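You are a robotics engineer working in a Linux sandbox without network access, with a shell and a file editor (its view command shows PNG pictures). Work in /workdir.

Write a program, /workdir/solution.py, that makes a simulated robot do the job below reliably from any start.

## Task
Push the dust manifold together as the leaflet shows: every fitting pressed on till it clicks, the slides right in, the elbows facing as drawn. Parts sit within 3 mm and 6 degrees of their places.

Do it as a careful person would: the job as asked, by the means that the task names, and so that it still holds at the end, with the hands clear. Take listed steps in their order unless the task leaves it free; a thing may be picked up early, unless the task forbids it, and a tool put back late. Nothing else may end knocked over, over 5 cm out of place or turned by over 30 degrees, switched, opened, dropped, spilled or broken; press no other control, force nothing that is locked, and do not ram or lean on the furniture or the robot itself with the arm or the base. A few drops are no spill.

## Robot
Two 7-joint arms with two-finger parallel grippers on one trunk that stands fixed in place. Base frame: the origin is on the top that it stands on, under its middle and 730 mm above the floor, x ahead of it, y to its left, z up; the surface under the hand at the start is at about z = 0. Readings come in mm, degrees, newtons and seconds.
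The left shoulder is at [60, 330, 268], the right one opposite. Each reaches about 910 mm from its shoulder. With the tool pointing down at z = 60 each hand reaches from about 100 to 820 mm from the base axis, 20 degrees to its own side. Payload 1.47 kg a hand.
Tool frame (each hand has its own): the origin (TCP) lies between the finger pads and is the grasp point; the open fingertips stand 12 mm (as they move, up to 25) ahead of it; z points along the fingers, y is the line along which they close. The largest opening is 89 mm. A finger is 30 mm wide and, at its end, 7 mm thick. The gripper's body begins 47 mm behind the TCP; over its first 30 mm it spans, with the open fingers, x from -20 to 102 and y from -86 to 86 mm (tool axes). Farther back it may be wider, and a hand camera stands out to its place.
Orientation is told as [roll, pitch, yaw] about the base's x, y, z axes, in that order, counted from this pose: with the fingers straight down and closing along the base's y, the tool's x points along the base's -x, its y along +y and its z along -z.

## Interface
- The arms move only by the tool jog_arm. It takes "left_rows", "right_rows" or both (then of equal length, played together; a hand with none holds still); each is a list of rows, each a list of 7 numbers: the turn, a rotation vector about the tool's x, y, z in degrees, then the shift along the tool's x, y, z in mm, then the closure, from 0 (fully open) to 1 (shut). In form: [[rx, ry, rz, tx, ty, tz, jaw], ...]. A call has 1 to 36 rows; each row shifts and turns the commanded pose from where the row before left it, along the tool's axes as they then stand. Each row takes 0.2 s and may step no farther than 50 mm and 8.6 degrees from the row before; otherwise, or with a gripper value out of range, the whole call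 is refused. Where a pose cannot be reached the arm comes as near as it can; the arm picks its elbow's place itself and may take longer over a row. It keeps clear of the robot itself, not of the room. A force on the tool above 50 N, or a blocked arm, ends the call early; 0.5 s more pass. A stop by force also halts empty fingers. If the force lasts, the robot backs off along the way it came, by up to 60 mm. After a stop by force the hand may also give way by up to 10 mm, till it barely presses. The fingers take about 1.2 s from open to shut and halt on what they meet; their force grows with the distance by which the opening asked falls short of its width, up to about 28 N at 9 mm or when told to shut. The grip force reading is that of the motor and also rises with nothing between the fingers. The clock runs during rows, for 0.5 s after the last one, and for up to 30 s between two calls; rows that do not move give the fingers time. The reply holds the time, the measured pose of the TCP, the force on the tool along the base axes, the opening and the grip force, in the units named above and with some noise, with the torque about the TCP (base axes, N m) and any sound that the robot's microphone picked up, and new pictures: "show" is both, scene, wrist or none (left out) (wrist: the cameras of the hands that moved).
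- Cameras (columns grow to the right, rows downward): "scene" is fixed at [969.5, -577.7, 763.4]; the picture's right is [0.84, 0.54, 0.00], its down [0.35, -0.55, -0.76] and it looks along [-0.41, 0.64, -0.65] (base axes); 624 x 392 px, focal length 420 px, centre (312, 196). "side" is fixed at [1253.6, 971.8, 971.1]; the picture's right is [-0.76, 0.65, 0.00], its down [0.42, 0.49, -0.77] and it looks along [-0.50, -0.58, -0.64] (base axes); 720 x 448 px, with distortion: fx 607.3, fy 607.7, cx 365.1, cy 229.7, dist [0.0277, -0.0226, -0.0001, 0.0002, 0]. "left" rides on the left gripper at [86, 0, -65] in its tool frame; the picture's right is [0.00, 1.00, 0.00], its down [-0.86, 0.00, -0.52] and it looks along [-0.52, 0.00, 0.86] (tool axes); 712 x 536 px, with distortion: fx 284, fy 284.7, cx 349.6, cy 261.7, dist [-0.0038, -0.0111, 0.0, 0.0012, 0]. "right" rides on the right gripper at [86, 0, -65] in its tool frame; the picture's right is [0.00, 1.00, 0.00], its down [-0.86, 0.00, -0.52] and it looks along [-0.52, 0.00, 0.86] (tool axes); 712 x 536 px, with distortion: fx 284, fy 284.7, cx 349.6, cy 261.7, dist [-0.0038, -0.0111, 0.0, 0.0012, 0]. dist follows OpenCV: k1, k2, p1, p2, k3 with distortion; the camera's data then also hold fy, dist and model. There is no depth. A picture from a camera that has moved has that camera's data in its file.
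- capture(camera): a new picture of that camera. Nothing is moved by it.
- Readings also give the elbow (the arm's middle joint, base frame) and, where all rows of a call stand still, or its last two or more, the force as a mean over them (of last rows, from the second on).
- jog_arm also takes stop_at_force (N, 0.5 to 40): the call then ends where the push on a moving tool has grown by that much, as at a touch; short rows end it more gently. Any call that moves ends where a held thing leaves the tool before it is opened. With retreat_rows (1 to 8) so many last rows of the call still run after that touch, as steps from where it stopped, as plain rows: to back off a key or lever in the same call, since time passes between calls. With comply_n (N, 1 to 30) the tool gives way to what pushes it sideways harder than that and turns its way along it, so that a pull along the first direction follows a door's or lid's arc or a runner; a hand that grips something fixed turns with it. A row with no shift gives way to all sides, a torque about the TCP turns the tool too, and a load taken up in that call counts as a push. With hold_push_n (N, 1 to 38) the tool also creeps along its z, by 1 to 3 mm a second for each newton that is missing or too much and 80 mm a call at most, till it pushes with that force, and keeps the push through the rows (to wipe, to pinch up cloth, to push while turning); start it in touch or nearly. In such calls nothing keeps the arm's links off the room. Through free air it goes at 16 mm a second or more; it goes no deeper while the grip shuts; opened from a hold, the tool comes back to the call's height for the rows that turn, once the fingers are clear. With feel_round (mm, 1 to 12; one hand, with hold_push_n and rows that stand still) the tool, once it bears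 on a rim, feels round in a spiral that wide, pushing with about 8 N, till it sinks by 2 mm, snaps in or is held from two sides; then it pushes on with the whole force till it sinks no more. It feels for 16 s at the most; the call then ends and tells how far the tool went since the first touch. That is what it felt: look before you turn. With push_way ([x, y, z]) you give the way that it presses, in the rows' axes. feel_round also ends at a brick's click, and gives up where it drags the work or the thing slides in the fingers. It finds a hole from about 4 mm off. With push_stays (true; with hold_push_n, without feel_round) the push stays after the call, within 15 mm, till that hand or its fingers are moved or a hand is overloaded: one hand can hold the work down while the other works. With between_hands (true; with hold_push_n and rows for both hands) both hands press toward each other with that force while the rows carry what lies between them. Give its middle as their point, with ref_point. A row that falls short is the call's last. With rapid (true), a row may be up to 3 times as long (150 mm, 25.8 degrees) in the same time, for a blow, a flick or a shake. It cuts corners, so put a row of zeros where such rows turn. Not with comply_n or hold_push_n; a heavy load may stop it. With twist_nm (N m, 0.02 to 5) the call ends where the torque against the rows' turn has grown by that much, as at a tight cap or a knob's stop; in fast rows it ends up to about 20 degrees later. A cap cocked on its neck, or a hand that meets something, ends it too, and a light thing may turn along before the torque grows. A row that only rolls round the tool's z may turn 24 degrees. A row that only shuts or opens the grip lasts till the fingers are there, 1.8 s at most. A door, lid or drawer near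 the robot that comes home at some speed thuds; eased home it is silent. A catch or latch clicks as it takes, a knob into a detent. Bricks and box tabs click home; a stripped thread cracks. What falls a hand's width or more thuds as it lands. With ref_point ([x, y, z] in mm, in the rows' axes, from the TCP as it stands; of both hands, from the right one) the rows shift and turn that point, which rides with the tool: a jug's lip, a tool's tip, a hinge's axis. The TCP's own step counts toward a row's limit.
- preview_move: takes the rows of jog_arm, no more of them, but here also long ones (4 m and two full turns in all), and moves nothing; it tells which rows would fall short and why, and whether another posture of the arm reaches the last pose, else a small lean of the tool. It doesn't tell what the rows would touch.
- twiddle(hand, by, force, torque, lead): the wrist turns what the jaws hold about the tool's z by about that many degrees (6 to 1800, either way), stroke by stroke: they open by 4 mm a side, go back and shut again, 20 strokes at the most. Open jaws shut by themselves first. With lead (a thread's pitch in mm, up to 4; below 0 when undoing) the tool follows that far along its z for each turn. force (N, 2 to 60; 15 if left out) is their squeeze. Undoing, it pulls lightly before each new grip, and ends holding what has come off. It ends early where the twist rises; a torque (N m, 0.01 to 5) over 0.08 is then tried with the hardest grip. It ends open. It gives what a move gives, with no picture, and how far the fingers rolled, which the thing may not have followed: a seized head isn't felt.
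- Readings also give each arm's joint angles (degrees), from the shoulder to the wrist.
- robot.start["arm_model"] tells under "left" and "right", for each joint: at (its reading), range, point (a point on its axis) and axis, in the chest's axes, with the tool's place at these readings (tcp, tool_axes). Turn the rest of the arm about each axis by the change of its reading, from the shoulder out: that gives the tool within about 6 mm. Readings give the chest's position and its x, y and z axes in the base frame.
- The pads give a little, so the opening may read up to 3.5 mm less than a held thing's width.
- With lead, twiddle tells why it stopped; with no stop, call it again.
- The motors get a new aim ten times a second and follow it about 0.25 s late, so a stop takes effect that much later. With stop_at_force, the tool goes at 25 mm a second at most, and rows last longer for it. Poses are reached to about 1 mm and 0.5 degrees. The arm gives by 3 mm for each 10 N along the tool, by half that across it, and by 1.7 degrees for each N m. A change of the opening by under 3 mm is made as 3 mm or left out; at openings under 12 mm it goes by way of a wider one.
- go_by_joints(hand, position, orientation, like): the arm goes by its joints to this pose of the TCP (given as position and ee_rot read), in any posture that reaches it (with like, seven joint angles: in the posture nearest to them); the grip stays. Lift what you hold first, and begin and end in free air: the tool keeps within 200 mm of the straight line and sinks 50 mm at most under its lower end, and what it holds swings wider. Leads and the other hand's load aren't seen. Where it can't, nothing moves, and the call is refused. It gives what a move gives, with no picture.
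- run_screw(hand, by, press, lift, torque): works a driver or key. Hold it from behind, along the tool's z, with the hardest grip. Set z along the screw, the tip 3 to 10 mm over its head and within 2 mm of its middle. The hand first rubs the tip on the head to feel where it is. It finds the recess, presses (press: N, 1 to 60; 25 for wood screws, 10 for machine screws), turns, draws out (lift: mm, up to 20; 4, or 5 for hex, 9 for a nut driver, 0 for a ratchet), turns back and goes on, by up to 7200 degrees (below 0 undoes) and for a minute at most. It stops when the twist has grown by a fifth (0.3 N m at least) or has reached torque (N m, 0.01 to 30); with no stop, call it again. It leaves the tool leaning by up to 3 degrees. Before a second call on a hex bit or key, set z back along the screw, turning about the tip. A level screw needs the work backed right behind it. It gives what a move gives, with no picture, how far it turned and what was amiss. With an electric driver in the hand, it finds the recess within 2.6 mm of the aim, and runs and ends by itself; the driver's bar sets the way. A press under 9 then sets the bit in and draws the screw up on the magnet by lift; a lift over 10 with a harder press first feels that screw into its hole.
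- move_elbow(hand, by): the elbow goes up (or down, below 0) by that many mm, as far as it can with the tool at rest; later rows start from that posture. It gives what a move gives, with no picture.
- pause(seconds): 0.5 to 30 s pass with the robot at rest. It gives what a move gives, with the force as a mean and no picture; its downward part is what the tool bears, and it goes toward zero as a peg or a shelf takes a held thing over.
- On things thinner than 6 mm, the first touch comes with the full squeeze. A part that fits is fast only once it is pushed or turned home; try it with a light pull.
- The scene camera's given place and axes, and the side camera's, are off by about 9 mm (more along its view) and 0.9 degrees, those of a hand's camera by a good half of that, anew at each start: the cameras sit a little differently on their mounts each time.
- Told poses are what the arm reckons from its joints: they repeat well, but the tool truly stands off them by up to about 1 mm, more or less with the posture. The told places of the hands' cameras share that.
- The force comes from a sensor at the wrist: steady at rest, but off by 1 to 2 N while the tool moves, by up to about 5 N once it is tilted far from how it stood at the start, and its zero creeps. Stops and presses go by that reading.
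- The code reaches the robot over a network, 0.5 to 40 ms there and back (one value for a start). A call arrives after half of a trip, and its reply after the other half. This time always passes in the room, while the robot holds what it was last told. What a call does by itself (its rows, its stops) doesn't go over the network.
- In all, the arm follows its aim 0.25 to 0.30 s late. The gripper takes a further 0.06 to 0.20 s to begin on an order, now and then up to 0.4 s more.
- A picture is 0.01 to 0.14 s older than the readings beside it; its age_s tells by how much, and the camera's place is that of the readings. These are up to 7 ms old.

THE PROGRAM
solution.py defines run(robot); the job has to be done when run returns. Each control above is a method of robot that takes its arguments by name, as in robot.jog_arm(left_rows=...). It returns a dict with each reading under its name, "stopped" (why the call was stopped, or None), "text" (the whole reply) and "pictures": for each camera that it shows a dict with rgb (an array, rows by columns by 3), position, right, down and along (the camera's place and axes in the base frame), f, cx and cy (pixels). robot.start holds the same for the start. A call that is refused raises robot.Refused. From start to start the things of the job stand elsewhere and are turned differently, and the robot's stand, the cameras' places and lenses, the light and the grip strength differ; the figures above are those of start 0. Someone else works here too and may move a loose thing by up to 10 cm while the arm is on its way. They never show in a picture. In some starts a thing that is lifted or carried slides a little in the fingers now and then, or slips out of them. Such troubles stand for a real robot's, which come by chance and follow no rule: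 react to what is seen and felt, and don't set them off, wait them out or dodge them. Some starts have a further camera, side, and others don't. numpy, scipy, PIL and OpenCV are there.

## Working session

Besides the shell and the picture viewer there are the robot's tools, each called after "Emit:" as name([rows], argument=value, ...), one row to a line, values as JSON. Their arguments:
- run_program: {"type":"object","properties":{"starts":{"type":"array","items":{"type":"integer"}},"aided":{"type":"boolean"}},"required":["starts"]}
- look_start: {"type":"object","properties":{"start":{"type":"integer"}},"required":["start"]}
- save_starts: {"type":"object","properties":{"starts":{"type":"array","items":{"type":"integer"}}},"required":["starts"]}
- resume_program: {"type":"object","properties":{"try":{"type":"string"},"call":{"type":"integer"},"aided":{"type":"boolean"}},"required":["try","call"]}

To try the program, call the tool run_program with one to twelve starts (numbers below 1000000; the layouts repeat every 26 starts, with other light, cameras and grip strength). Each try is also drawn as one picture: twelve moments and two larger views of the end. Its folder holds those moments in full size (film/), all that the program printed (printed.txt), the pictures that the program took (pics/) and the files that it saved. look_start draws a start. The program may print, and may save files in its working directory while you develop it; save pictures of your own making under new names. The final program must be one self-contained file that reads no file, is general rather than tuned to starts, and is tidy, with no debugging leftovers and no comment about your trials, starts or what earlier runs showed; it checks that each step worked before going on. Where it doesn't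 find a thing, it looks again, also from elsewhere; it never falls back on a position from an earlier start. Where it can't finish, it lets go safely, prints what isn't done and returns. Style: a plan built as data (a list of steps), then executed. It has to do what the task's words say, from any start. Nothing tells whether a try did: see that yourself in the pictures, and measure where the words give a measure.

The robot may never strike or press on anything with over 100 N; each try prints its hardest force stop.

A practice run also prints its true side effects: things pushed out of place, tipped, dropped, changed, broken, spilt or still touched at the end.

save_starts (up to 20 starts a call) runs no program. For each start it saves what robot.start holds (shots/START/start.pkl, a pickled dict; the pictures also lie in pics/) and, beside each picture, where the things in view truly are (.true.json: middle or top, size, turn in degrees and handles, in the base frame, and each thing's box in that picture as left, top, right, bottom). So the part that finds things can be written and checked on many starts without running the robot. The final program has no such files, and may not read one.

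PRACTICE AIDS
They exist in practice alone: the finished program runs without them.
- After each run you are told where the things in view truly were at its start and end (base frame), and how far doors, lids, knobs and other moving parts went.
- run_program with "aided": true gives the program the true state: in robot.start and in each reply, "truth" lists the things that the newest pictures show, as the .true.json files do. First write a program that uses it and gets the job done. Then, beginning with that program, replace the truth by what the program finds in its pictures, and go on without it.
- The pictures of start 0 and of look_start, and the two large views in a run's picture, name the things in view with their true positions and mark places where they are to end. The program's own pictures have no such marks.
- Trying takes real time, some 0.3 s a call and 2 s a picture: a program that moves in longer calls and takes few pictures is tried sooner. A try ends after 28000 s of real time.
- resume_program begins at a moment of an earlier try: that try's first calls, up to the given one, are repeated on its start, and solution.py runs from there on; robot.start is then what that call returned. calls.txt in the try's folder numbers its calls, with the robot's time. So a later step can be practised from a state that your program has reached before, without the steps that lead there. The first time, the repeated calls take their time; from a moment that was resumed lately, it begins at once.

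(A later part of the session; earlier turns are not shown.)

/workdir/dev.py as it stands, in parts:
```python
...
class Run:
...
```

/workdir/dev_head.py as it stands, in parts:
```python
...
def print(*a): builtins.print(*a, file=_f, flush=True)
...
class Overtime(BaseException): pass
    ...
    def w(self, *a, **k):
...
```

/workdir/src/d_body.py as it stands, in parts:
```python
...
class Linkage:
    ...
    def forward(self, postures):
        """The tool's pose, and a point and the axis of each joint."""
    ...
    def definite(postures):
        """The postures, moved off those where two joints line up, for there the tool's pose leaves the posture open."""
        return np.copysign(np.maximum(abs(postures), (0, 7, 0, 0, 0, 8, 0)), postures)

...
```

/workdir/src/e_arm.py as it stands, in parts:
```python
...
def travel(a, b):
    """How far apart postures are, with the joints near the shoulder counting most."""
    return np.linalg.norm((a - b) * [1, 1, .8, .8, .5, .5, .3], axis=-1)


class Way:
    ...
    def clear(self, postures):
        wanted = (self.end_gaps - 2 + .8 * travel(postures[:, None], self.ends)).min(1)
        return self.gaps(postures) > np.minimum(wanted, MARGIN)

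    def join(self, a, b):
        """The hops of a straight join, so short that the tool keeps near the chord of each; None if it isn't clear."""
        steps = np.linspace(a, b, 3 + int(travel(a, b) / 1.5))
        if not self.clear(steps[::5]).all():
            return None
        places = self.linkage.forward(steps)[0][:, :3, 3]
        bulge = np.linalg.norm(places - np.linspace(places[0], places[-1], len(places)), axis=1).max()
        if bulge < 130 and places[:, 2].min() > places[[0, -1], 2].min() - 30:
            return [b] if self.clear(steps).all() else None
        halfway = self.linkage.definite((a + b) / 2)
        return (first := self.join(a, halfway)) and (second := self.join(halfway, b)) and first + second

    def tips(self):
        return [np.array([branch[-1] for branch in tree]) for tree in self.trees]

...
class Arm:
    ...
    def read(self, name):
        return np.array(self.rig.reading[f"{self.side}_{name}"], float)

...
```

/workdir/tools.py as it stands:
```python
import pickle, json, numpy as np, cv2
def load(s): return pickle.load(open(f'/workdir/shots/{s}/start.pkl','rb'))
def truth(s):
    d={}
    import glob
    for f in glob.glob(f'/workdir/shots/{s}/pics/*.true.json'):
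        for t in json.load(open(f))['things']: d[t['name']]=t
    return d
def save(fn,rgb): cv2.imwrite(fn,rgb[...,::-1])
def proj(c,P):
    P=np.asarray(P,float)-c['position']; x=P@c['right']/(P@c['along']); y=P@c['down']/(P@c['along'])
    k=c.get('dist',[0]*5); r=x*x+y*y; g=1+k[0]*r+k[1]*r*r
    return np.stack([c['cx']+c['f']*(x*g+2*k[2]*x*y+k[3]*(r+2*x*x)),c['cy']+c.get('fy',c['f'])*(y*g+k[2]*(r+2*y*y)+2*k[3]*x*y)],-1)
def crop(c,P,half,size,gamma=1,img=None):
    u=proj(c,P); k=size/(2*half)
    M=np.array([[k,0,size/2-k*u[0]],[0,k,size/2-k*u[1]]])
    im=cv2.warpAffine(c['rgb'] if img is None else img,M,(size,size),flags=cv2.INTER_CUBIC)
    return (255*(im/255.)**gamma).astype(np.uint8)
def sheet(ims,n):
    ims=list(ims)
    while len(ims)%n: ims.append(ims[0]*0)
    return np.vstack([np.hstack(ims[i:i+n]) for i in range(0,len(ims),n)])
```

```bash
cd /workdir && export OMP_NUM_THREADS=1 OPENBLAS_NUM_THREADS=1 && cat > t48.py <<'P'
from dev import *
K=Run('023_start150').K['right']
O,rows=pickle.load(open('/tmp/go_rows.pkl','rb'))
keep=[abs(o[1][4])<165 for o in O]
O=[o for o,k in zip(O,keep) if k]; y=np.array([r[0] for r,k in zip(rows,keep) if k]); tag=np.array([o[5] for o in O])
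F=[K.forward(np.linspace(o[0],o[1],30)) for o in O]
T=np.array([f[0] for f in F]); P=np.array([f[1] for f in F]); A=np.array([f[2] for f in F])
tz=T[:,:,2,3]; zlow=tz[:,[0,-1]].min(1)
pts={'wrist':P[:,:,5,2],'elbow':P[:,:,3,2]}
for d in (100,150,200,247): pts['t%d'%d]=tz-d*T[:,:,2,2]
for u in (.25,.5,.75): pts['f%.2f'%u]=P[:,:,5,2]*u+P[:,:,3,2]*(1-u)
for n,z in pts.items():
    best=min((((z.min(1)<np.minimum(zlow+c1,z[:,0]+c2))!=y).sum(),c1,c2) for c1 in range(-200,120,3) for c2 in range(-150,10,3))
    print(n,best,len(y),y.sum())
z=pts['wrist']; e,c1,c2=min((((z.min(1)<np.minimum(zlow+c1,z[:,0]+c2))!=y).sum(),c1,c2) for c1 in range(-200,120,3) for c2 in range(-150,10,3))
for i in np.flatnonzero((z.min(1)<np.minimum(zlow+c1,z[:,0]+c2))!=y):
    print(y[i],tag[i],O[i][0].round(),O[i][1].round(),'tcp',tz[i,[0,-1]].round(),'wrist',z[i,[0,-1]].round(),z[i].min().round())
P
python t48.py | cut -c1-200 | head -70
```

```text
wrist (np.int64(87), 43, -66) 887 197
elbow (np.int64(164), -152, 0) 887 197
t100 (np.int64(197), -200, -150) 887 197
t150 (np.int64(197), -200, -150) 887 197
t200 (np.int64(160), 73, -57) 887 197
t247 (np.int64(101), 88, -78) 887 197
f0.25 (np.int64(82), -59, -18) 887 197
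f0.50 (np.int64(71), -38, -36) 887 197
f0.75 (np.int64(77), 1, -51) 887 197
True first [ -3. -10.  -2.  43.  -1. 100.   2.] [  0.   9.   9.  72. -30.  39. -43.] tcp [788. 634.] wrist [896. 679.] 679.0
True q2far [ -8. -10.   1.  43.   1.  99.   1.] [  0. -20.   9.  72. -30.  39. -43.] tcp [787. 915.] wrist [896. 831.] 831.0
True q2far [ 10. -10.   1.  42.   0. 100. -44.] [ 14. -20.  10.  72.  56.  42.  51.] tcp [788. 923.] wrist [897. 832.] 832.0
False first [  6. -10.  -1.  42.  -1. 100.  41.] [29.  9. -7. 85. 64. 23. -9.] tcp [788. 575.] wrist [897. 604.] 604.0
True first [ -0. -10.   1.  43.   1. 100. 119.] [-19.   7.   2.  80.  53.  41.  90.] tcp [789. 600.] wrist [897. 648.] 648.0
True first [-13. -10.   0.  42.  -0. 100. 150.] [-36.  -7.  11.  88. -48.  45. 160.] tcp [789. 648.] wrist [897. 692.] 692.0
True first [   0.  -10.   -3.   43.   -3.  100. -127.] [  21.   -9.  -10.   63.  -37.   32. -160.] tcp [789. 933.] wrist [897. 831.] 831.0
False x2 [   1.  -10.   -0.   42.   -0.  100. -137.] [  6.   3.   9.  93. -83. 118.  28.] tcp [788. 573.] wrist [897. 599.] 599.0
False x2 [  -2.   -8.   24.   57. -166.  117.  -79.] [  19.   22.  -10.   77. -148.   77.  -24.] tcp [1007.  716.] wrist [842. 542.] 542.0
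False x2 [ 18.  -5.  -2.  67. -39.  34. -71.] [ -13.   -8.  -14.  100.  -78.  -13. -105.] tcp [859. 658.] wrist [794. 632.] 632.0
False x2 [ -1.  11.  14.  50. 157. -28.  98.] [ 11.   8.  23.  70.  97. -15.  22.] tcp [712. 724.] wrist [777. 701.] 701.0
False x2 [ 32.  -2.  -2.  60.  48. -39.  38.] [ 17.   1.  -9.  78.  25. -29. -10.] tcp [1008.  901.] wrist [809. 702.] 702.0
False x2 [ 15.   4.  -5.  51.  31. -42. 114.] [ 25.  14.   1.  64. -11.   5.  86.] tcp [1051.  787.] wrist [820. 683.] 683.0
False x2 [ 20.  -1.  -9.  77. -83.  32.  38.] [ 18.  21.  -1.  61. -31.   0. -43.] tcp [779. 736.] wrist [724. 642.] 642.0
False x2 [  25.    2.  -32.   78.  -70.   55. -143.] [-14.   4.  16. 105.  20.  -5. -92.] tcp [676. 529.] wrist [691. 521.] 521.0
False x2 [ -6.   4.  26.  86. 169.  25. -34.] [-13.  16.  22.  97. 122.  58. -37.] tcp [677. 514.] wrist [639. 486.] 486.0
False x2 [-17.   3.   8.  84. 131.  23. -61.] [ -5.  11.   3.  88.  35.  -3. -41.] tcp [689. 604.] wrist [656. 570.] 570.0
False x2 [  3.  -3.  -2.  60. 164.  37. -36.] [ -9.  -1.  13.  80.  96.  46. -39.] tcp [1018.  762.] wrist [816. 705.] 705.0
False x2 [-21.   1. -23.  52.  66.  74. -60.] [-24.   3. -26.  68.  77.  67. -37.] tcp [844. 755.] wrist [830. 746.] 746.0
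False x2 [-24.   3. -26.  68.  77.  68. -37.] [-20.   9. -31.  82.  43.   4. -66.] tcp [754. 675.] wrist [745. 628.] 628.0
False x2 [ 13.  -7.   5.  67. -96.   4.  55.] [  22.   10.   12.   94.   -8.  -35. -168.] tcp [919. 697.] wrist [801. 538.] 538.0
False x2 [  5.  14.  -8.  76.  77.  16. 127.] [26. 16. 16. 93. 13. -0.  3.] tcp [627. 487.] wrist [622. 498.] 498.0
False x2 [ 30.   4.  -7.  62. -10. -21. -43.] [31.  7.  2. 71.  1. -4. -0.] tcp [993. 839.] wrist [767. 698.] 698.0
False x2 [ 20.  -1. -41.  57.  76. -17. -39.] [-18.  35.  -3.  49.  97.  -5.  -5.] tcp [959. 617.] wrist [813. 597.] 597.0
False x2 [ -8.  25.  -5.  64.  63.  22. 165.] [ 22.  18.   2.  95. 112.  77. 170.] tcp [589. 492.] wrist [596. 464.] 464.0
False x2 [ 22.  -4.  -0.  84.  77.  48. 130.] [ 11.  10.  -3.  86.  36.   2. 138.] tcp [709. 610.] wrist [700. 584.] 584.0
False x2 [-13.  -2. -10.  93. -21. -46. -44.] [  4.   9.  -9.  95.  17.   1. -74.] tcp [849. 548.] wrist [636. 542.] 542.0
False x2 [ 24.  -4.   2.  71. -25.  -0. -50.] [ 44.  16. -10.  96.  42.   1.  64.] tcp [930. 440.] wrist [769. 479.] 479.0
False x2 [ 17.  -6. -20.  82.  81.   0. -86.] [ 12.   4.  16.  93. 127.  20.  20.] tcp [790. 575.] wrist [722. 596.] 596.0
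False x2 [ 16.   4. -18.  76. -63.  -6. -40.] [  4.   3. -14.  92. -27.  19. -18.] tcp [775. 573.] wrist [692. 605.] 605.0
False x2 [-14.  20. -13.  33.  59.   3. -13.] [ 19.  32. -25.  52.  -6. -16.  84.] tcp [982. 780.] wrist [799. 617.] 617.0
False x2 [ -11.    4.  -14.   40.  -96.  -67. -169.] [  4.  20.  21.  80. -82. -24.  83.] tcp [859. 566.] wrist [860. 553.] 553.0
False x2 [ -4.   3.  16.  79. -69.  15.  35.] [ 25.   4.  35. 100.  -2.   9. -74.] tcp [725. 535.] wrist [684. 556.] 556.0
False x2 [ 20.   4.   9.  60. 142.  51.  30.] [ 41.  27. -12.  47.  44.  45.  65.] tcp [978. 644.] wrist [780. 674.] 674.0
False x2 [ 26.   3.  -7.  42. 115.  25.  63.] [ 17.  13.  -5.  56. 103.   5.  16.] tcp [1041.  814.] wrist [852. 736.] 736.0
False x2 [ 36.   3. -10.  58.   8.  -4.  21.] [ 17.   6.   6.  76.  29. -12. 169.] tcp [992. 821.] wrist [793. 681.] 681.0
False x2 [ 19.  12.   6.  68. -11. -15. 116.] [  8.  15.  11.  84. -34. -31.  48.] tcp [852. 702.] wrist [680. 564.] 564.0
False x2 [37.  0. 12. 88. -0. -2.  2.] [ -2.   3.  18. 100. -37.   0. -52.] tcp [737. 565.] wrist [648. 559.] 559.0
False x2 [-32.  -0. -22.  36. -66.  83. 171.] [-23.  12. -26.  60. -75.  40.  90.] tcp [914. 798.] wrist [884. 734.] 734.0
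False x2 [-18.   2.  -7.  63. -31.   8.  59.] [ -5.   2. -31. 100.  41. -54.  84.] tcp [911. 739.] wrist [773. 570.] 570.0
False x2 [  -2.   -2.   -6.   64. -136.    2. -109.] [  10.    3.   24.   88. -107.   48.  -34.] tcp [863. 664.] wrist [791. 631.] 631.0
False x2 [ -10.    6.  -11.   58. -137.   30.   46.] [ -16.   17.   -6.   70. -106.   59.  -11.] tcp [927. 692.] wrist [777. 628.] 628.0
False x2 [  13.   26.   -9.   46. -108.    2.  -42.] [ 17.  20. -13.  93.  41.   1.   5.] tcp [734. 432.] wrist [685. 470.] 470.0
False x2 [ 13.  -3. -15.  72. 166.  24. -40.] [ 26.  -2. -25.  85. 116.  30.  20.] tcp [874. 735.] wrist [756. 679.] 679.0
False x2 [ 29.  -8. -19.  63. -16.  -5.  86.] [ 18.   3. -12.  82. -21.   7.  41.] tcp [1037.  733.] wrist [824. 667.] 667.0
False x2 [ 28.   3. -22.  82. -21.   6.  41.] [ 29.  -1. -26. 108.  38. -23.  81.] tcp [734. 597.] wrist [666. 532.] 532.0
False x2 [-15.   0.   8.  57.  89.  16.   2.] [  2.  21. -13.  43. -52.  29. -61.] tcp [954. 830.] wrist [813. 744.] 744.0
False x2 [ -19.   10.   -6.   55.  -58.   50. -168.] [ -14.   21.   10.   57.  -86.   74. -122.] tcp [788. 673.] wrist [763. 671.] 671.0
False x2 [ -22.   16.    7.   45. -126.   74. -120.] [ -16.   12.   -4.   65. -127.   -5.  -72.] tcp [948. 693.] wrist [774. 697.] 697.0
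False x2 [-14.  -2.  -4.  64.  32.  26.  88.] [-12.   7. -18.  69. -27.   4.  79.] tcp [879. 834.] wrist [791. 718.] 718.0
False x2 [   1.    9.   -4.   46. -124.    5.   14.] [  -5.   17.    0.   61. -136.   -6.   17.] tcp [922. 663.] wrist [806. 683.] 683.0
False x2 [-26.   3.  -3.  58. -64.  53.   4.] [-34.  12.  -1.  92.   4.  11.  37.] tcp [837. 504.] wrist [793. 539.] 539.0
False x2 [  31.    0.    6.   46. -112.   77.  -57.] [ 13.  11.  16.  51. -32.  47. -67.] tcp [1005.  785.] wrist [853. 779.] 779.0
False x2 [ 15.   6.  -1.  71. -18.  86. -24.] [ 13.  25.   6.  81. -57.  -4. -25.] tcp [504. 484.] wrist [707. 495.] 495.0
False x2 [  8.  -1.  18.  60. -32.   8.  11.] [ 16.  23.  25.  56. -16.  -3.  25.] tcp [964. 810.] wrist [805. 671.] 671.0
False x2 [  50.  -15.  -21.   81. -109.   -2.  170.] [ 51.   0.  -7. 100.   7.   8. -10.] tcp [845. 570.] wrist [768. 575.] 575.0
False x2 [ 26.  10.  12.  50.  68. -16. -88.] [ 25.  13.  -6.  72.  31.   5. -60.] tcp [939. 719.] wrist [788. 649.] 649.0
False x2 [-6. 15. 14. 48. 46.  7.  4.] [  43.    1.  -30.   93.  122.   39. -165.] tcp [908. 640.] wrist [764. 609.] 609.0
True x2 [  -8.   -5.   20.   79.   37.   88. -107.] [-17.   6.  23.  79.  56.   5. -47.] tcp [557. 713.] wrist [728. 662.] 662.0
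False x2 [ -5.  -2.  19.  59.  93.  12. -85.] [-15. -11.  35. 112.  41.  -4. -15.] tcp [955. 587.] wrist [815. 564.] 564.0
False x2 [-11.   8. -11.  58. -66.  24. 166.] [ -1.  14. -20.  75. -77.  -4. 169.] tcp [859. 648.] wrist [763. 628.] 628.0
```

```bash
cd /workdir && export OMP_NUM_THREADS=1 OPENBLAS_NUM_THREADS=1 && cat > t49.py <<'P'
exec(open('t48.py').read().split("for n,z in")[0])
tilt=np.degrees(np.arccos(-T[:,:,2,2])); w=pts['wrist']
m=(w.min(1)<zlow+46)&((tag=='x2')|(tag=='back'))
for lo in range(0,180,15):
    k=m&(tilt[:,0]>=lo)&(tilt[:,0]<lo+15); print(lo,k.sum(),y[k].sum())
for i in np.flatnonzero(m&((tilt[:,0]<82)|y)):
    print(int(y[i]),'tilt',tilt[i,[0,-1]].round(),'tcp',tz[i,[0,-1]].round(),'wrist',w[i,[0,-1]].round(),'elbow',pts['elbow'][i,[0,-1]].round(),'w0-t0 %.0f w1-zlow %.0f'%(w[i,0]-tz[i,0],w[i,-1]-zlow[i]))
P
python t49.py | cut -c1-200 | head -70
```

```text
0 0 0
15 1 0
30 0 0
45 6 4
60 35 1
75 55 1
90 80 2
105 77 0
120 42 0
135 17 0
150 5 0
165 2 0
0 tilt [70. 48.] tcp [576. 789.] wrist [609. 897.] elbow [551. 566.] w0-t0 33 w1-zlow 321
0 tilt [76. 48.] tcp [575. 789.] wrist [603. 897.] elbow [549. 566.] w0-t0 29 w1-zlow 323
0 tilt [71. 48.] tcp [622. 789.] wrist [671. 897.] elbow [502. 566.] w0-t0 49 w1-zlow 275
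1 tilt [ 48. 119.] tcp [788. 980.] wrist [897. 802.] elbow [566. 557.] w0-t0 109 w1-zlow 15
0 tilt [48. 87.] tcp [788. 573.] wrist [897. 599.] elbow [566. 557.] w0-t0 109 w1-zlow 26
1 tilt [ 92. 102.] tcp [659. 628.] wrist [635. 517.] elbow [565. 563.] w0-t0 -24 w1-zlow -111
0 tilt [ 74. 115.] tcp [431. 853.] wrist [475. 753.] elbow [555. 558.] w0-t0 44 w1-zlow 322
0 tilt [75. 71.] tcp [554. 644.] wrist [598. 691.] elbow [560. 555.] w0-t0 44 w1-zlow 137
0 tilt [71. 93.] tcp [645. 716.] wrist [691. 682.] elbow [555. 535.] w0-t0 47 w1-zlow 37
0 tilt [81. 76.] tcp [676. 529.] wrist [691. 521.] elbow [559. 557.] w0-t0 15 w1-zlow -8
0 tilt [80. 74.] tcp [521. 485.] wrist [555. 522.] elbow [548. 536.] w0-t0 34 w1-zlow 37
0 tilt [74. 86.] tcp [484. 669.] wrist [522. 665.] elbow [536. 559.] w0-t0 38 w1-zlow 181
0 tilt [81. 85.] tcp [844. 755.] wrist [830. 746.] elbow [560. 558.] w0-t0 -14 w1-zlow -10
0 tilt [71. 81.] tcp [488. 540.] wrist [497. 515.] elbow [536. 560.] w0-t0 10 w1-zlow 27
0 tilt [81. 63.] tcp [540. 522.] wrist [517. 570.] elbow [560. 554.] w0-t0 -23 w1-zlow 49
0 tilt [ 74. 133.] tcp [ 661. 1060.] wrist [672. 837.] elbow [562. 553.] w0-t0 11 w1-zlow 176
0 tilt [ 80. 105.] tcp [589. 492.] wrist [596. 464.] elbow [512. 530.] w0-t0 7 w1-zlow -28
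0 tilt [ 82. 119.] tcp [611. 810.] wrist [584. 653.] elbow [547. 558.] w0-t0 -27 w1-zlow 42
0 tilt [75. 81.] tcp [548. 528.] wrist [542. 569.] elbow [549. 547.] w0-t0 -6 w1-zlow 41
0 tilt [81. 97.] tcp [528. 673.] wrist [570. 650.] elbow [547. 561.] w0-t0 41 w1-zlow 122
0 tilt [68. 95.] tcp [440. 573.] wrist [478. 480.] elbow [535. 557.] w0-t0 38 w1-zlow 40
0 tilt [ 79. 104.] tcp [599. 790.] wrist [590. 720.] elbow [563. 565.] w0-t0 -9 w1-zlow 121
0 tilt [ 68. 126.] tcp [572. 981.] wrist [604. 799.] elbow [558. 525.] w0-t0 32 w1-zlow 227
0 tilt [ 70. 113.] tcp [644. 905.] wrist [673. 773.] elbow [506. 538.] w0-t0 29 w1-zlow 129
0 tilt [71. 85.] tcp [536. 624.] wrist [548. 590.] elbow [552. 564.] w0-t0 12 w1-zlow 54
0 tilt [64. 93.] tcp [604. 737.] wrist [646. 647.] elbow [565. 561.] w0-t0 42 w1-zlow 43
0 tilt [ 76. 104.] tcp [629. 831.] wrist [662. 696.] elbow [534. 540.] w0-t0 33 w1-zlow 67
0 tilt [82. 92.] tcp [601. 629.] wrist [566. 588.] elbow [533. 547.] w0-t0 -35 w1-zlow -13
1 tilt [ 92. 107.] tcp [629. 604.] wrist [583. 480.] elbow [548. 559.] w0-t0 -46 w1-zlow -124
1 tilt [ 82. 107.] tcp [914. 843.] wrist [884. 706.] elbow [561. 563.] w0-t0 -29 w1-zlow -138
0 tilt [66. 96.] tcp [513. 457.] wrist [548. 490.] elbow [556. 455.] w0-t0 35 w1-zlow 33
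0 tilt [68. 60.] tcp [433. 546.] wrist [470. 607.] elbow [527. 562.] w0-t0 37 w1-zlow 174
0 tilt [ 66. 121.] tcp [745. 954.] wrist [778. 813.] elbow [558. 561.] w0-t0 33 w1-zlow 68
0 tilt [ 76. 137.] tcp [ 853. 1026.] wrist [853. 860.] elbow [563. 560.] w0-t0 1 w1-zlow 7
0 tilt [65. 90.] tcp [504. 549.] wrist [539. 478.] elbow [544. 556.] w0-t0 35 w1-zlow -27
0 tilt [ 76. 121.] tcp [784. 946.] wrist [778. 785.] elbow [546. 544.] w0-t0 -6 w1-zlow 0
0 tilt [25. 77.] tcp [504. 484.] wrist [707. 495.] elbow [554. 512.] w0-t0 203 w1-zlow 12
0 tilt [77. 94.] tcp [483. 572.] wrist [493. 486.] elbow [512. 521.] w0-t0 10 w1-zlow 3
0 tilt [ 79. 112.] tcp [605. 840.] wrist [631. 699.] elbow [546. 561.] w0-t0 26 w1-zlow 94
1 tilt [51. 77.] tcp [742. 765.] wrist [841. 765.] elbow [563. 562.] w0-t0 99 w1-zlow 22
0 tilt [72. 99.] tcp [570. 719.] wrist [575. 624.] elbow [561. 503.] w0-t0 4 w1-zlow 54
0 tilt [ 72. 113.] tcp [727. 907.] wrist [733. 766.] elbow [558. 538.] w0-t0 6 w1-zlow 39
1 tilt [60. 90.] tcp [599. 670.] wrist [688. 609.] elbow [562. 555.] w0-t0 89 w1-zlow 10
0 tilt [56. 75.] tcp [656. 662.] wrist [730. 677.] elbow [559. 562.] w0-t0 74 w1-zlow 21
0 tilt [ 75. 110.] tcp [662. 879.] wrist [678. 760.] elbow [561. 561.] w0-t0 16 w1-zlow 98
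0 tilt [81. 86.] tcp [588. 674.] wrist [566. 619.] elbow [564. 562.] w0-t0 -22 w1-zlow 30
0 tilt [65. 90.] tcp [764. 596.] wrist [801. 605.] elbow [550. 528.] w0-t0 37 w1-zlow 10
0 tilt [ 65. 131.] tcp [726. 979.] wrist [763. 779.] elbow [561. 557.] w0-t0 37 w1-zlow 53
0 tilt [ 69. 116.] tcp [516. 940.] wrist [547. 790.] elbow [542. 563.] w0-t0 31 w1-zlow 274
0 tilt [81. 70.] tcp [827. 683.] wrist [794. 702.] elbow [561. 556.] w0-t0 -33 w1-zlow 19
0 tilt [70. 73.] tcp [683. 672.] wrist [701. 710.] elbow [556. 563.] w0-t0 18 w1-zlow 38
0 tilt [70. 96.] tcp [739. 815.] wrist [752. 724.] elbow [564. 558.] w0-t0 13 w1-zlow -15
0 tilt [61. 87.] tcp [588. 648.] wrist [653. 628.] elbow [563. 535.] w0-t0 65 w1-zlow 39
0 tilt [81. 90.] tcp [695. 712.] wrist [693. 688.] elbow [561. 558.] w0-t0 -3 w1-zlow -7
0 tilt [69. 96.] tcp [795. 851.] wrist [812. 758.] elbow [562. 545.] w0-t0 16 w1-zlow -38
0 tilt [73. 85.] tcp [501. 579.] wrist [524. 533.] elbow [547. 539.] w0-t0 23 w1-zlow 32
0 tilt [ 71. 132.] tcp [ 602. 1046.] wrist [643. 846.] elbow [545. 563.] w0-t0 41 w1-zlow 244
0 tilt [70. 85.] tcp [480. 618.] wrist [510. 565.] elbow [512. 521.] w0-t0 30 w1-zlow 85
```

```bash
cd /workdir && export OMP_NUM_THREADS=1 OPENBLAS_NUM_THREADS=1 && cat > t49.py <<'P'
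exec(open('t48.py').read().split("for n,z in")[0])
tilt=np.degrees(np.arccos(-T[:,:,2,2])); w=pts['wrist']
drop=np.minimum(0,tz[:,-1]-tz[:,0])
for n,z in pts.items():
    v=z[:,0]+drop-z.min(1)
    print(n,min((int(((v>c)!=y).sum()),c) for c in range(0,200)))
v=w[:,0]+drop-w.min(1); e,c=min((((v>c)!=y).sum(),c) for c in range(0,200))
for i in np.flatnonzero((v>c)!=y):
    print(int(y[i]),'v %.0f'%v[i],'tilt',tilt[i,[0,-1]].round(),'tcp',tz[i,[0,-1]].round(),'wrist',w[i,[0,-1]].round(),'elbow',pts['elbow'][i,[0,-1]].round(),O[i][0].round(),O[i][1].round())
P
python t49.py | cut -c1-200 | head -60
```

```text
wrist (8, 63)
elbow (197, 59)
t100 (110, 30)
t150 (90, 17)
t200 (50, 39)
t247 (35, 61)
f0.25 (84, 19)
f0.50 (54, 33)
f0.75 (33, 45)
0 v 65 tilt [ 48. 111.] tcp [790. 982.] wrist [898. 833.] elbow [566. 561.] [  23.  -10.   -2.   41.   -1.  101. -150.] [ 15. -20.  -0.  72.  36.  21. -62.]
0 v 65 tilt [ 48. 104.] tcp [789. 957.] wrist [897. 832.] elbow [566. 561.] [-14. -10.   1.  42.   1. 100.  33.] [  5. -20. -12.  72.  31.  28. -33.]
0 v 80 tilt [48. 76.] tcp [788. 575.] wrist [897. 604.] elbow [566. 549.] [  6. -10.  -1.  42.  -1. 100.  41.] [29.  9. -7. 85. 64. 23. -9.]
1 v 59 tilt [48. 70.] tcp [789. 600.] wrist [897. 648.] elbow [566. 552.] [ -0. -10.   1.  43.   1. 100. 119.] [-19.   7.   2.  80.  53.  41.  90.]
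0 v 83 tilt [48. 87.] tcp [788. 573.] wrist [897. 599.] elbow [566. 557.] [   1.  -10.   -0.   42.   -0.  100. -137.] [  6.   3.   9.  93. -83. 118.  28.]
0 v 75 tilt [92. 99.] tcp [712. 724.] wrist [777. 701.] elbow [545. 552.] [ -1.  11.  14.  50. 157. -28.  98.] [ 11.   8.  23.  70.  97. -15.  22.]
0 v 153 tilt [14. 60.] tcp [432. 419.] wrist [660. 493.] elbow [531. 553.] [ -12.   19.   25.   64.  -19.   90. -168.] [-35.   7.   7. 106.  38.  10. -52.]
0 v 191 tilt [25. 77.] tcp [504. 484.] wrist [707. 495.] elbow [554. 512.] [ 15.   6.  -1.  71. -18.  86. -24.] [ 13.  25.   6.  81. -57.  -4. -25.]
```

```bash
cd /workdir && export OMP_NUM_THREADS=1 OPENBLAS_NUM_THREADS=1 && cp -r src /tmp/src_ctx9 && cat ed.py && python - <<'P'
import re
p='src/e_arm.py'; s=open(p).read()
old=s[s.index('    def join(self, a, b):'):s.index('    def tips(self):')]
new='''    def single(self, steps):
        """Whether a move by joints goes straight through these postures: the tool keeps near the chord and hardly under
        its lower end, and the wrist stays above that end or sinks little more than the tool does."""
        tools, joints, _ = self.linkage.forward(steps)
        places, wrist, lower = tools[:, :3, 3], joints[:, 5, 2], tools[[0, -1], 2, 3].min()
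        bulge = np.linalg.norm(places - np.linspace(places[0], places[-1], len(places)), axis=1).max()
        return bulge < 130 and places[:, 2].min() > lower - 30 and wrist.min() > lower + min(65, wrist[0] - places[0, 2] - 45)

    def join(self, a, b):
        """The hops of a straight join; None if it isn't clear."""
        steps = np.linspace(a, b, 3 + int(travel(a, b) / 1.5))
        if not self.clear(steps[::5]).all():
            return None
        if self.single(steps):
            return [b] if self.clear(steps).all() else None
        halfway = self.linkage.definite((a + b) / 2) if travel(a, b) > 30 else (a + b) / 2
        return (first := self.join(a, halfway)) and (second := self.join(halfway, b)) and first + second

'''
open(p,'w').write(s.replace(old,new))
P
cat mock.py | head -80; sed -n 440,470p runs/026_start154/calls.txt | head -3; grep -n "leant" runs/026_start154/log.txt | cut -c1-330
```

```text
def sub(path, old, new, count=1):
    path='/workdir/src/'+path if '/' not in path else path
    s=open(path).read(); assert old in s, (path, old); open(path,'w').write(s.replace(old,new,count))
def cut(path, start, end, new):
    path='/workdir/src/'+path if '/' not in path else path
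    s=open(path).read(); i=s.index(start); j=s.index(end,i) if end else len(s); open(path,'w').write(s[:i]+new+s[j:])
# the whole plan on an ideal robot, from the state after a run's survey: mock.py [-v] run...
from dev import *
import sys,traceback
V='-v' in sys.argv
class Refused(Exception): pass
class Fake:
    Refused=Refused
    def __init__(s,reading,model):
        s.r=dict(reading,arm_model=model,text='',stopped=None,heard=None); s.start=s.r; s.K=links_of(s.r); s.calls=0; s.width={'left':0,'right':0}
        for h in s.K: s.put(h,np.array(s.r[h+'_joint angles']))
    def put(s,h,q):
        T=s.K[h].forward(q)[0]; s.r=dict(s.r); s.r[h+'_joint angles']=q; s.r[h+'_position']=T[:3,3]; s.r[h+'_ee_rot']=Rotation.from_matrix(T[:3,:3]@TOOL_DOWN).as_euler('xyz',True); s.r[h+'_wrist_force']=np.zeros(3)
    def go_by_joints(s,hand,position,orientation,like):
        s.calls+=1; T=pose(position,Rotation.from_euler('xyz',orientation,True).as_matrix()@TOOL_DOWN); s.put(hand,s.K[hand].solve(T[None],np.array([like]))[0][0]); return s.r
    def jog_arm(s,left_rows=None,right_rows=None,**k):
        s.calls+=1; h='left' if left_rows else 'right'; q=np.array(s.r[h+'_joint angles']); T=s.K[h].forward(q)[0]
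        for row in left_rows or right_rows: T=T@pose(row[3:6],turn(row[:3]))
        s.put(h,s.K[h].solve(T[None],q[None],30)[0][0]); s.r[h+'_opening']=(1-row[6])*89 if row[6]<1 else s.width[h]; return s.r
Rig.look=lambda s,c: 1
Bench.balanced=lambda s,v:[x for x in v if x]
def confirm(s,part):
    ahead = azimuth_of(part.middle - s.nearest_arms(part.middle)[0].linkage.shoulder); v=s.look_closely(part.middle,[ahead-55,ahead+55])
    if len(v)<2: say('views',len(v))
    return v
Bench.confirm=confirm; Bench.find_slot=lambda s,g,v:True
Bench.find_parts=lambda *a,**k:[]
Fitter.sighting=lambda s,a,e:e
_take=Fitter.take
def take(s,hold): s.rig.robot.width[hold.arm.side]=s.grips.widths[hold.grip]; return _take(s,hold)
Fitter.take=take
def check(s,*h):
    if h and not h[0]: say('NOHELPER')
    s.holder.load=balls_at(14*np.unique(np.round(carry(s.grasp,s.part.shape.cloud)/14),axis=0),11); return spun_like(s.held,s.bench.seat_of(s.part))
Fitter.check_grasp=check
def put(s,helper): s.holder.move(s.check_grasp(helper)@inverse(s.grasp)); s.rig.clicks=1; return s.holder.aim
Fitter.press_on=Fitter.slide_in=put
def finish(s,v):
    s.rig.obstacles=s.bench.obstacles(but=s.part)
    if not s.planner.presses(): say('NOPRESS')
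    return s.is_started()
Fitter.finish=finish
def fa(s,shift,force,step=0): s.move(shifted(s.aim,shift*8/26)); return True
Arm.feel_along=fa
_nm=Planner.next_move
def nm(s):
    t=time.time(); m=_nm(s); say((('%.1f '%m.cost+('' if m.seats else 'REST ')+' '.join('%s%.0f/%.0f'%(h.arm.side[0],s.grips.widths[h.grip],angle_between(h.tool[:3,2],-Z)) for h in m.holds)) if m else 'NONE'),quiet=bool(m and m.seats and len(m.holds)==2 and m.cost<7)); return m
Planner.next_move=nm
_mr=Fitter.make_room
def mr(s): r=_mr(s); say('room',r); return r
Fitter.make_room=mr
_lg=Fitter.let_go
def lg(s): say('HALT',s.trouble,[f.name for f in traceback.extract_tb(sys.exc_info()[2])][1:3]); return _lg(s)
Fitter.let_go=lg
OUT=[]
def parts_of(a,q,others):
    tools,links=a.linkage.balls(q[None]); hand=carry_balls(tools,a.hand_balls()); mv=np.concatenate([links,hand],1)
    ap=np.linalg.norm(hand[:,:,None,:3]-links[:,None,9:17,:3],axis=-1)
    return dict(sh=a.rig.obstacles.gap(links[:,:3]),lk=a.rig.obstacles.gap(links[:,3:]),hd=a.rig.obstacles.gap(hand),room=a.rig.room.gap(mv[:,3:]),mast=gap_between(mv,mast_balls()),oth=gap_between(mv,others),col=gap_between(np.concatenate([links[:,-5:],hand],1),a.linkage.column),slf=(ap-hand[:,:,None,3]-links[:,None,9:17,3]).min((1,2)))
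_find=Way.find; 
def _way(s,goal): return _find(Way(s,goal))
def way(w):
    s,goal=w.arm,w.ends[1]
    try: return _find(w)
    except Halt:
        if '-w' in sys.argv:
            print('NOWAY',s.side,s.posture.round(),goal.round(),s.linkage.forward(goal)[0][:3,3].round(),'other',s.other.posture.round())
            print('   ',*[' '.join('%s%.0f'%(n,x[0]) for n,x in parts_of(s,s.posture+(goal-s.posture)*k,s.other.balls()).items() if x[0]<22)+' |' for k in np.linspace(0,1,9)])
        raise
Way.find=way
def say(*a,quiet=False):
    if V or not quiet: OUT.append(' '.join(map(str,a)))
def job_of(d):
    if d.startswith('w'): P,B,S=pickle.load(open(f'world/{d[1:]}.pkl','rb')); e,model=dict(poses=P,boards=B,reading=S),S['arm_model']
    else: R=Run(d); e=list(R.steps.values())[0]; model=R.start['arm_model']
    j=Job(Fake(e['reading'],model)); b=j.bench; P=e['poses']
    b.chamber.pose=P['chamber']; b.leaflet.pose=P['leaflet']; b.pegs=[Thing('pegs',pegs_shape(),P['pegs'])]; b.boards=[Thing('board',board_shape(),x) for x in e['boards']]
    for p in b.parts.values(): p.pose=P[p.name]
    b.mark_limits(); b.rig.obstacles=b.obstacles(); j.surveyed=True; return j
if __name__=='__main__':
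  for d in [a for a in sys.argv[1:] if a[0]!='-']:
440 726.6 s capture
441 733.5 s jog_arm
442 735.6 s go_by_joints
649:     . #448 745s jog r [818.1, -237.6, 46.5] F [0.7, 0.0, -0.3] w 24.7 stop=6   the right forearm leant on something, up to 9 N
650:     . #449 746s jog r [818.8, -238.2, 47.3] F [0.5, -0.1, -0.2] w 13.9    the right forearm leant on something, up to 12 N
651:     . #450 747s jog r [818.2, -237.6, 49.7] F [0.6, -0.1, -0.9] w 13.9    the right forearm leant on something, up to 11 N
652:     . #451 750s jog r [818.0, -237.1, 115.3] F [0.5, 0.2, -0.7] w 13.9    the right forearm leant on something, up to 6 N
```

```bash
cd /workdir && export OMP_NUM_THREADS=1 OPENBLAS_NUM_THREADS=1 && sed -n 80,100p mock.py; sed -n 630,655p runs/026_start154/log.txt | cut -c1-220; cat dev.py | head -60; cat t31.py
```

```text
  for d in [a for a in sys.argv[1:] if a[0]!='-']:
    d,*only=d.split(':'); j=job_of(d); t=time.time(); print('==',d,*[a.linkage.bounds[:,0].round() for a in j.rig.arms],flush=True)
    for step in make_plan()[1:]:
        p=j.bench.parts.get(step.part); OUT.clear()
        if p and p.pose is None: tr='missing'
        elif p and only and step.part.replace(' ','_') not in only: p.pose=j.bench.seat_of(p); j.bench.fix(p); continue
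        else: tr=j.trouble_with(step)
        if tr and p: p.pose=j.bench.seat_of(p); j.bench.fix(p); j.bench.last_seen=[]
        if OUT or tr: print(' ',step.part,'|',' ; '.join(OUT)[:400],('FAILED '+tr) if tr else '',flush=True)
    print('  calls',j.rig.robot.calls,'cpu %.0f'%(time.time()-t),flush=True)
     . #435 718s go_ l [368.1, 163.4, 788.9] F [-0.8, 0.0, 0.5] w 46.1  dq 1 
     . #436 721s go_ r [684.6, -180.2, 513.6] F [0.9, 0.2, -0.4] w 73.2  dq 5 
     . #437 723s go_ r [694.0, -201.0, 89.9] F [0.7, 0.2, -0.1] w 73.2  dq 0 
     . #438 PIC 86 right
     . #439 727s go_ r [740.1, -231.9, 135.5] F [0.7, -0.2, -0.7] w 73.2  dq 2 
     . #440 PIC 87 right
     < confirm 0.67 True err [0.4 0.1 0.7] tilt 0.1/0 yaw 69.4/70.0 
   > next_move
     < next_move  13.9 r14/30 r14/30 cpu 5
   > pick_up 
     . #441 734s jog r [739.9, -231.8, 135.4] F [0.7, -0.3, -0.7] w 24.7   
     . #442 736s go_ r [686.6, -263.2, 572.6] F [0.8, 0.1, -0.6] w 24.7  dq 1 
     . #443 738s go_ r [787.2, -226.5, 102.1] F [0.2, 0.1, -0.6] w 24.7  dq 3 like [ 167.  -51. -145.   79.  -64.   44.   69.] got [ 165.  -52. -141.   79.  -67.   46.   70.] 
     > sighting 
       . #444 PIC 88 right
       < sighting 0.72 [ 0.3 -0.3  0. ] [-0.1  0.   0.1] 
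     . #445 740s jog r [795.8, -230.2, 84.5] F [0.4, 0.2, -0.5] w 24.7 stop=6  
     . #446 742s jog r [806.6, -232.6, 67.1] F [0.7, 0.0, -0.3] w 24.7 stop=6  
     . #447 743s jog r [812.8, -236.7, 54.9] F [0.4, -0.1, -0.2] w 24.7 stop=6  
     . #448 745s jog r [818.1, -237.6, 46.5] F [0.7, 0.0, -0.3] w 24.7 stop=6   the right forearm leant on something, up to 9 N
     . #449 746s jog r [818.8, -238.2, 47.3] F [0.5, -0.1, -0.2] w 13.9    the right forearm leant on something, up to 12 N
     . #450 747s jog r [818.2, -237.6, 49.7] F [0.6, -0.1, -0.9] w 13.9    the right forearm leant on something, up to 11 N
     . #451 750s jog r [818.0, -237.1, 115.3] F [0.5, 0.2, -0.7] w 13.9    the right forearm leant on something, up to 6 N
     > check_grasp
       . #452 PIC 89 right
       < check_grasp 0.43 0.43 [-0.  -0.3  0.1] [-0.3  0.  -0. ] err [ 1.1 -0.7  0.9] tilt 0.1/0 yaw 69.5/69.0 
from tools import *
import time, glob, os
for _f in sorted(glob.glob('/workdir/src/*.py')): exec(compile(open(_f).read(),_f,'exec'))
np.set_printoptions(precision=2,suppress=True,linewidth=200)
def Cam(n='x'): return Camera(n)
def links_of(S): return {h:Linkage(S['arm_model'][h],pose(S['chest position'],np.transpose(S['chest axes']))) for h in('left','right')}
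def robot_balls(K,r):
    out=[mast_balls()]
    for h,k in K.items():
        T,B=k.balls(np.array(r[h+'_joint angles'])); T=pose(r[h+'_position'],Rotation.from_euler('xyz',r[h+'_ee_rot'],True).as_matrix()@TOOL_DOWN)
        out+=[k.column,B,carry_balls(T,gripper_balls(np.clip(r[h+'_opening'],0,89)))]
    return np.vstack(out)
def overlay(things,v,at=None,half=None,size=500,gamma=.8,others=(),r=1):
    if at is None: c0=v.size/2; k=size/v.size[0]; sz=(size,int(size*.753))
    else: c0=v.project(at); k=size/(2*half*v.scale_at(at)); sz=(size,size)
    o=np.array(sz)/2
    im=cv2.warpAffine(v.picture['rgb'],np.array([[k,0,o[0]-k*c0[0]],[0,k,o[1]-k*c0[1]]]),sz,flags=cv2.INTER_CUBIC)
    im=(255*(im/255.)**gamma).astype(np.uint8)
    for t in things:
        if t.pose is None: continue
        P=carry(t.pose,t.shape.edges(carry(inverse(t.pose),v.eye),3000)[0]); P=P[v.sees(P,[x for x in others if x is not t])]
        for u in (v.project(P)-c0)*k+o: cv2.circle(im,tuple(np.round(u).astype(int).tolist()),r,(0,255,0),-1)
    return im
def loadrun(d):
    S,LOG,T=pickle.load(open(f'/workdir/runs/{d}/log.pkl','rb')); K=links_of(S); C={n:Cam(n) for n in('left','right','scene','side')}
    V=[]
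    for e in LOG:
        v=View(e['pic'],C[e['side']],robot_balls(K,e['reading'])); v.tag=e['tag']; v.reading=e['reading']; V.append(v)
    return S,V,T,C
class FakeRig: pass
def bench_of(d):
    S,V,T,C=loadrun(d); b=Bench(FakeRig()); R=[v for v in V if v.tag=='round']
    b.find_large_things(R[:-1],R[-1])
    return b,S,[v for v in V if v.camera.name!='scene'],T,C
def tname(p):
    return {'cap':'green blanking cap','adaptor':'vacuum hose adaptor','gate':p.colour+' blast gate','slide':p.colour+' gate slide','riser':p.name+' pipe','elbow':p.name.replace('elbow','pipe elbow')}[p.kind]
class Run:
    def __init__(s,d):
        s.dir=glob.glob(f'/workdir/runs/*{d}')[0]; s.pics={}; s.steps={}; f=open(s.dir+'/states.pkl','rb')
        while True:
            try: e=pickle.load(f)
            except Exception: break
            if e['kind']=='start': s.start=e['start']
            elif e['kind']=='pic': s.pics[e['n']]=e
            else: s.steps.setdefault(e['step'],e)
        s.K=links_of(s.start); s.files=sorted((x for x in glob.glob(s.dir+'/pics/*.png') if not x.split('/')[-1].startswith('000')),key=lambda x:int(x.split('/')[-1].split('_')[0])); s.C={n:Camera(n) for n in('left','right','scene')}
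    def view(s,n):
        e=s.pics[n]; c=s.C[e['side']]
        if e['side'] in e['cams']: c.mount,c.cast=e['cams'][e['side']]
        rgb=cv2.imread(s.files[n-1])[...,::-1].copy()
        return View(dict(e['pic'],rgb=rgb),c,robot_balls(s.K,e['reading']))
    def bench(s,n):
        e=s.pics[n] if n in s.pics else s.steps[n]
        class R: start=e['reading']|{'arm_model':s.start['arm_model']}
        b=Bench(Rig(R)); P=e['poses']; b.chamber.pose=P['chamber']; b.leaflet.pose=P['leaflet']; b.pegs=[Thing('pegs',pegs_shape(),P['pegs'])] if 'pegs' in P else []
        b.boards=[Thing('board',board_shape(),x) for x in e['boards']]
        for p in b.parts.values():
            p.pose=P[p.name]
            if p.name in e['fitted']:
                p.sits=e['fitted'][p.name] if isinstance(e['fitted'],dict) else inverse(b.chamber.pose)@b.seat_of(p); b.chamber.shape=b.chamber.shape.joined(p.shape,p.sits)
from mock import *
import dev
def setup(d,name):
    j=job_of(d); b=j.bench
    for step in make_plan()[1:]:
        if step.part==name: break
        p=b.parts[step.part]; p.pose=b.seat_of(p); b.fix(p)
    return b,b.parts[name]
if __name__=='__main__':
  b,p=setup('021_start137','medium riser')
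  p.handles=p.handles+[Handle(69/2*Z,69,[Z],2)]
  pl=Planner(b,p); b.rig.obstacles=b.obstacles(but=p); G=pl.grips
  poses=pl.spins(p.pose); at,grip=(i.ravel() for i in np.meshgrid(np.arange(len(poses)),np.arange(len(G.costs))))
  tools=poses[at]@G.tools[grip]; k=angle_between(tools[:,:3,2],-Z)<65; k[k]=G.sound(grip[k]); tools,grip=tools[k],grip[k]
  for play in (11,7,4):
    g=np.min([hand_gaps(b.rig.obstacles,backed(tools,bk),G.widths[grip]+play) for bk in (0,30,65)],0)
    print(play,{float(w):(round(g[G.widths[grip]==w].max(),1),round(angle_between(tools[G.widths[grip]==w][g[G.widths[grip]==w].argmax(),:3,2],-Z))) for w in np.unique(G.widths[grip])})
  b,p=setup('016_start119','medium elbow'); pl=Planner(b,p); picks=pl.picks(); seats=pl.on_seat()
  print(len(pl.carries(picks,seats)))
  mt=Planner.meeting
  def m(s,a,c,sp):
      r=mt(s,a,c,sp); print('meeting',a.arm.side,pl.grips.widths[a.grip],pl.grips.tools[a.grip][:3,2],pl.grips.widths[c.grip],pl.grips.tools[c.grip][:3,2],bool(r)); return r
  Planner.meeting=m
  print(pl.handovers(picks,seats), p.pose)
  for arm in b.rig.arms:
    print([(float(pl.grips.widths[h.grip]),pl.grips.tools[h.grip][:3,2].round(1).tolist()) for h in pl.varied([h for h in picks if h.arm is arm],70)][:12])
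```

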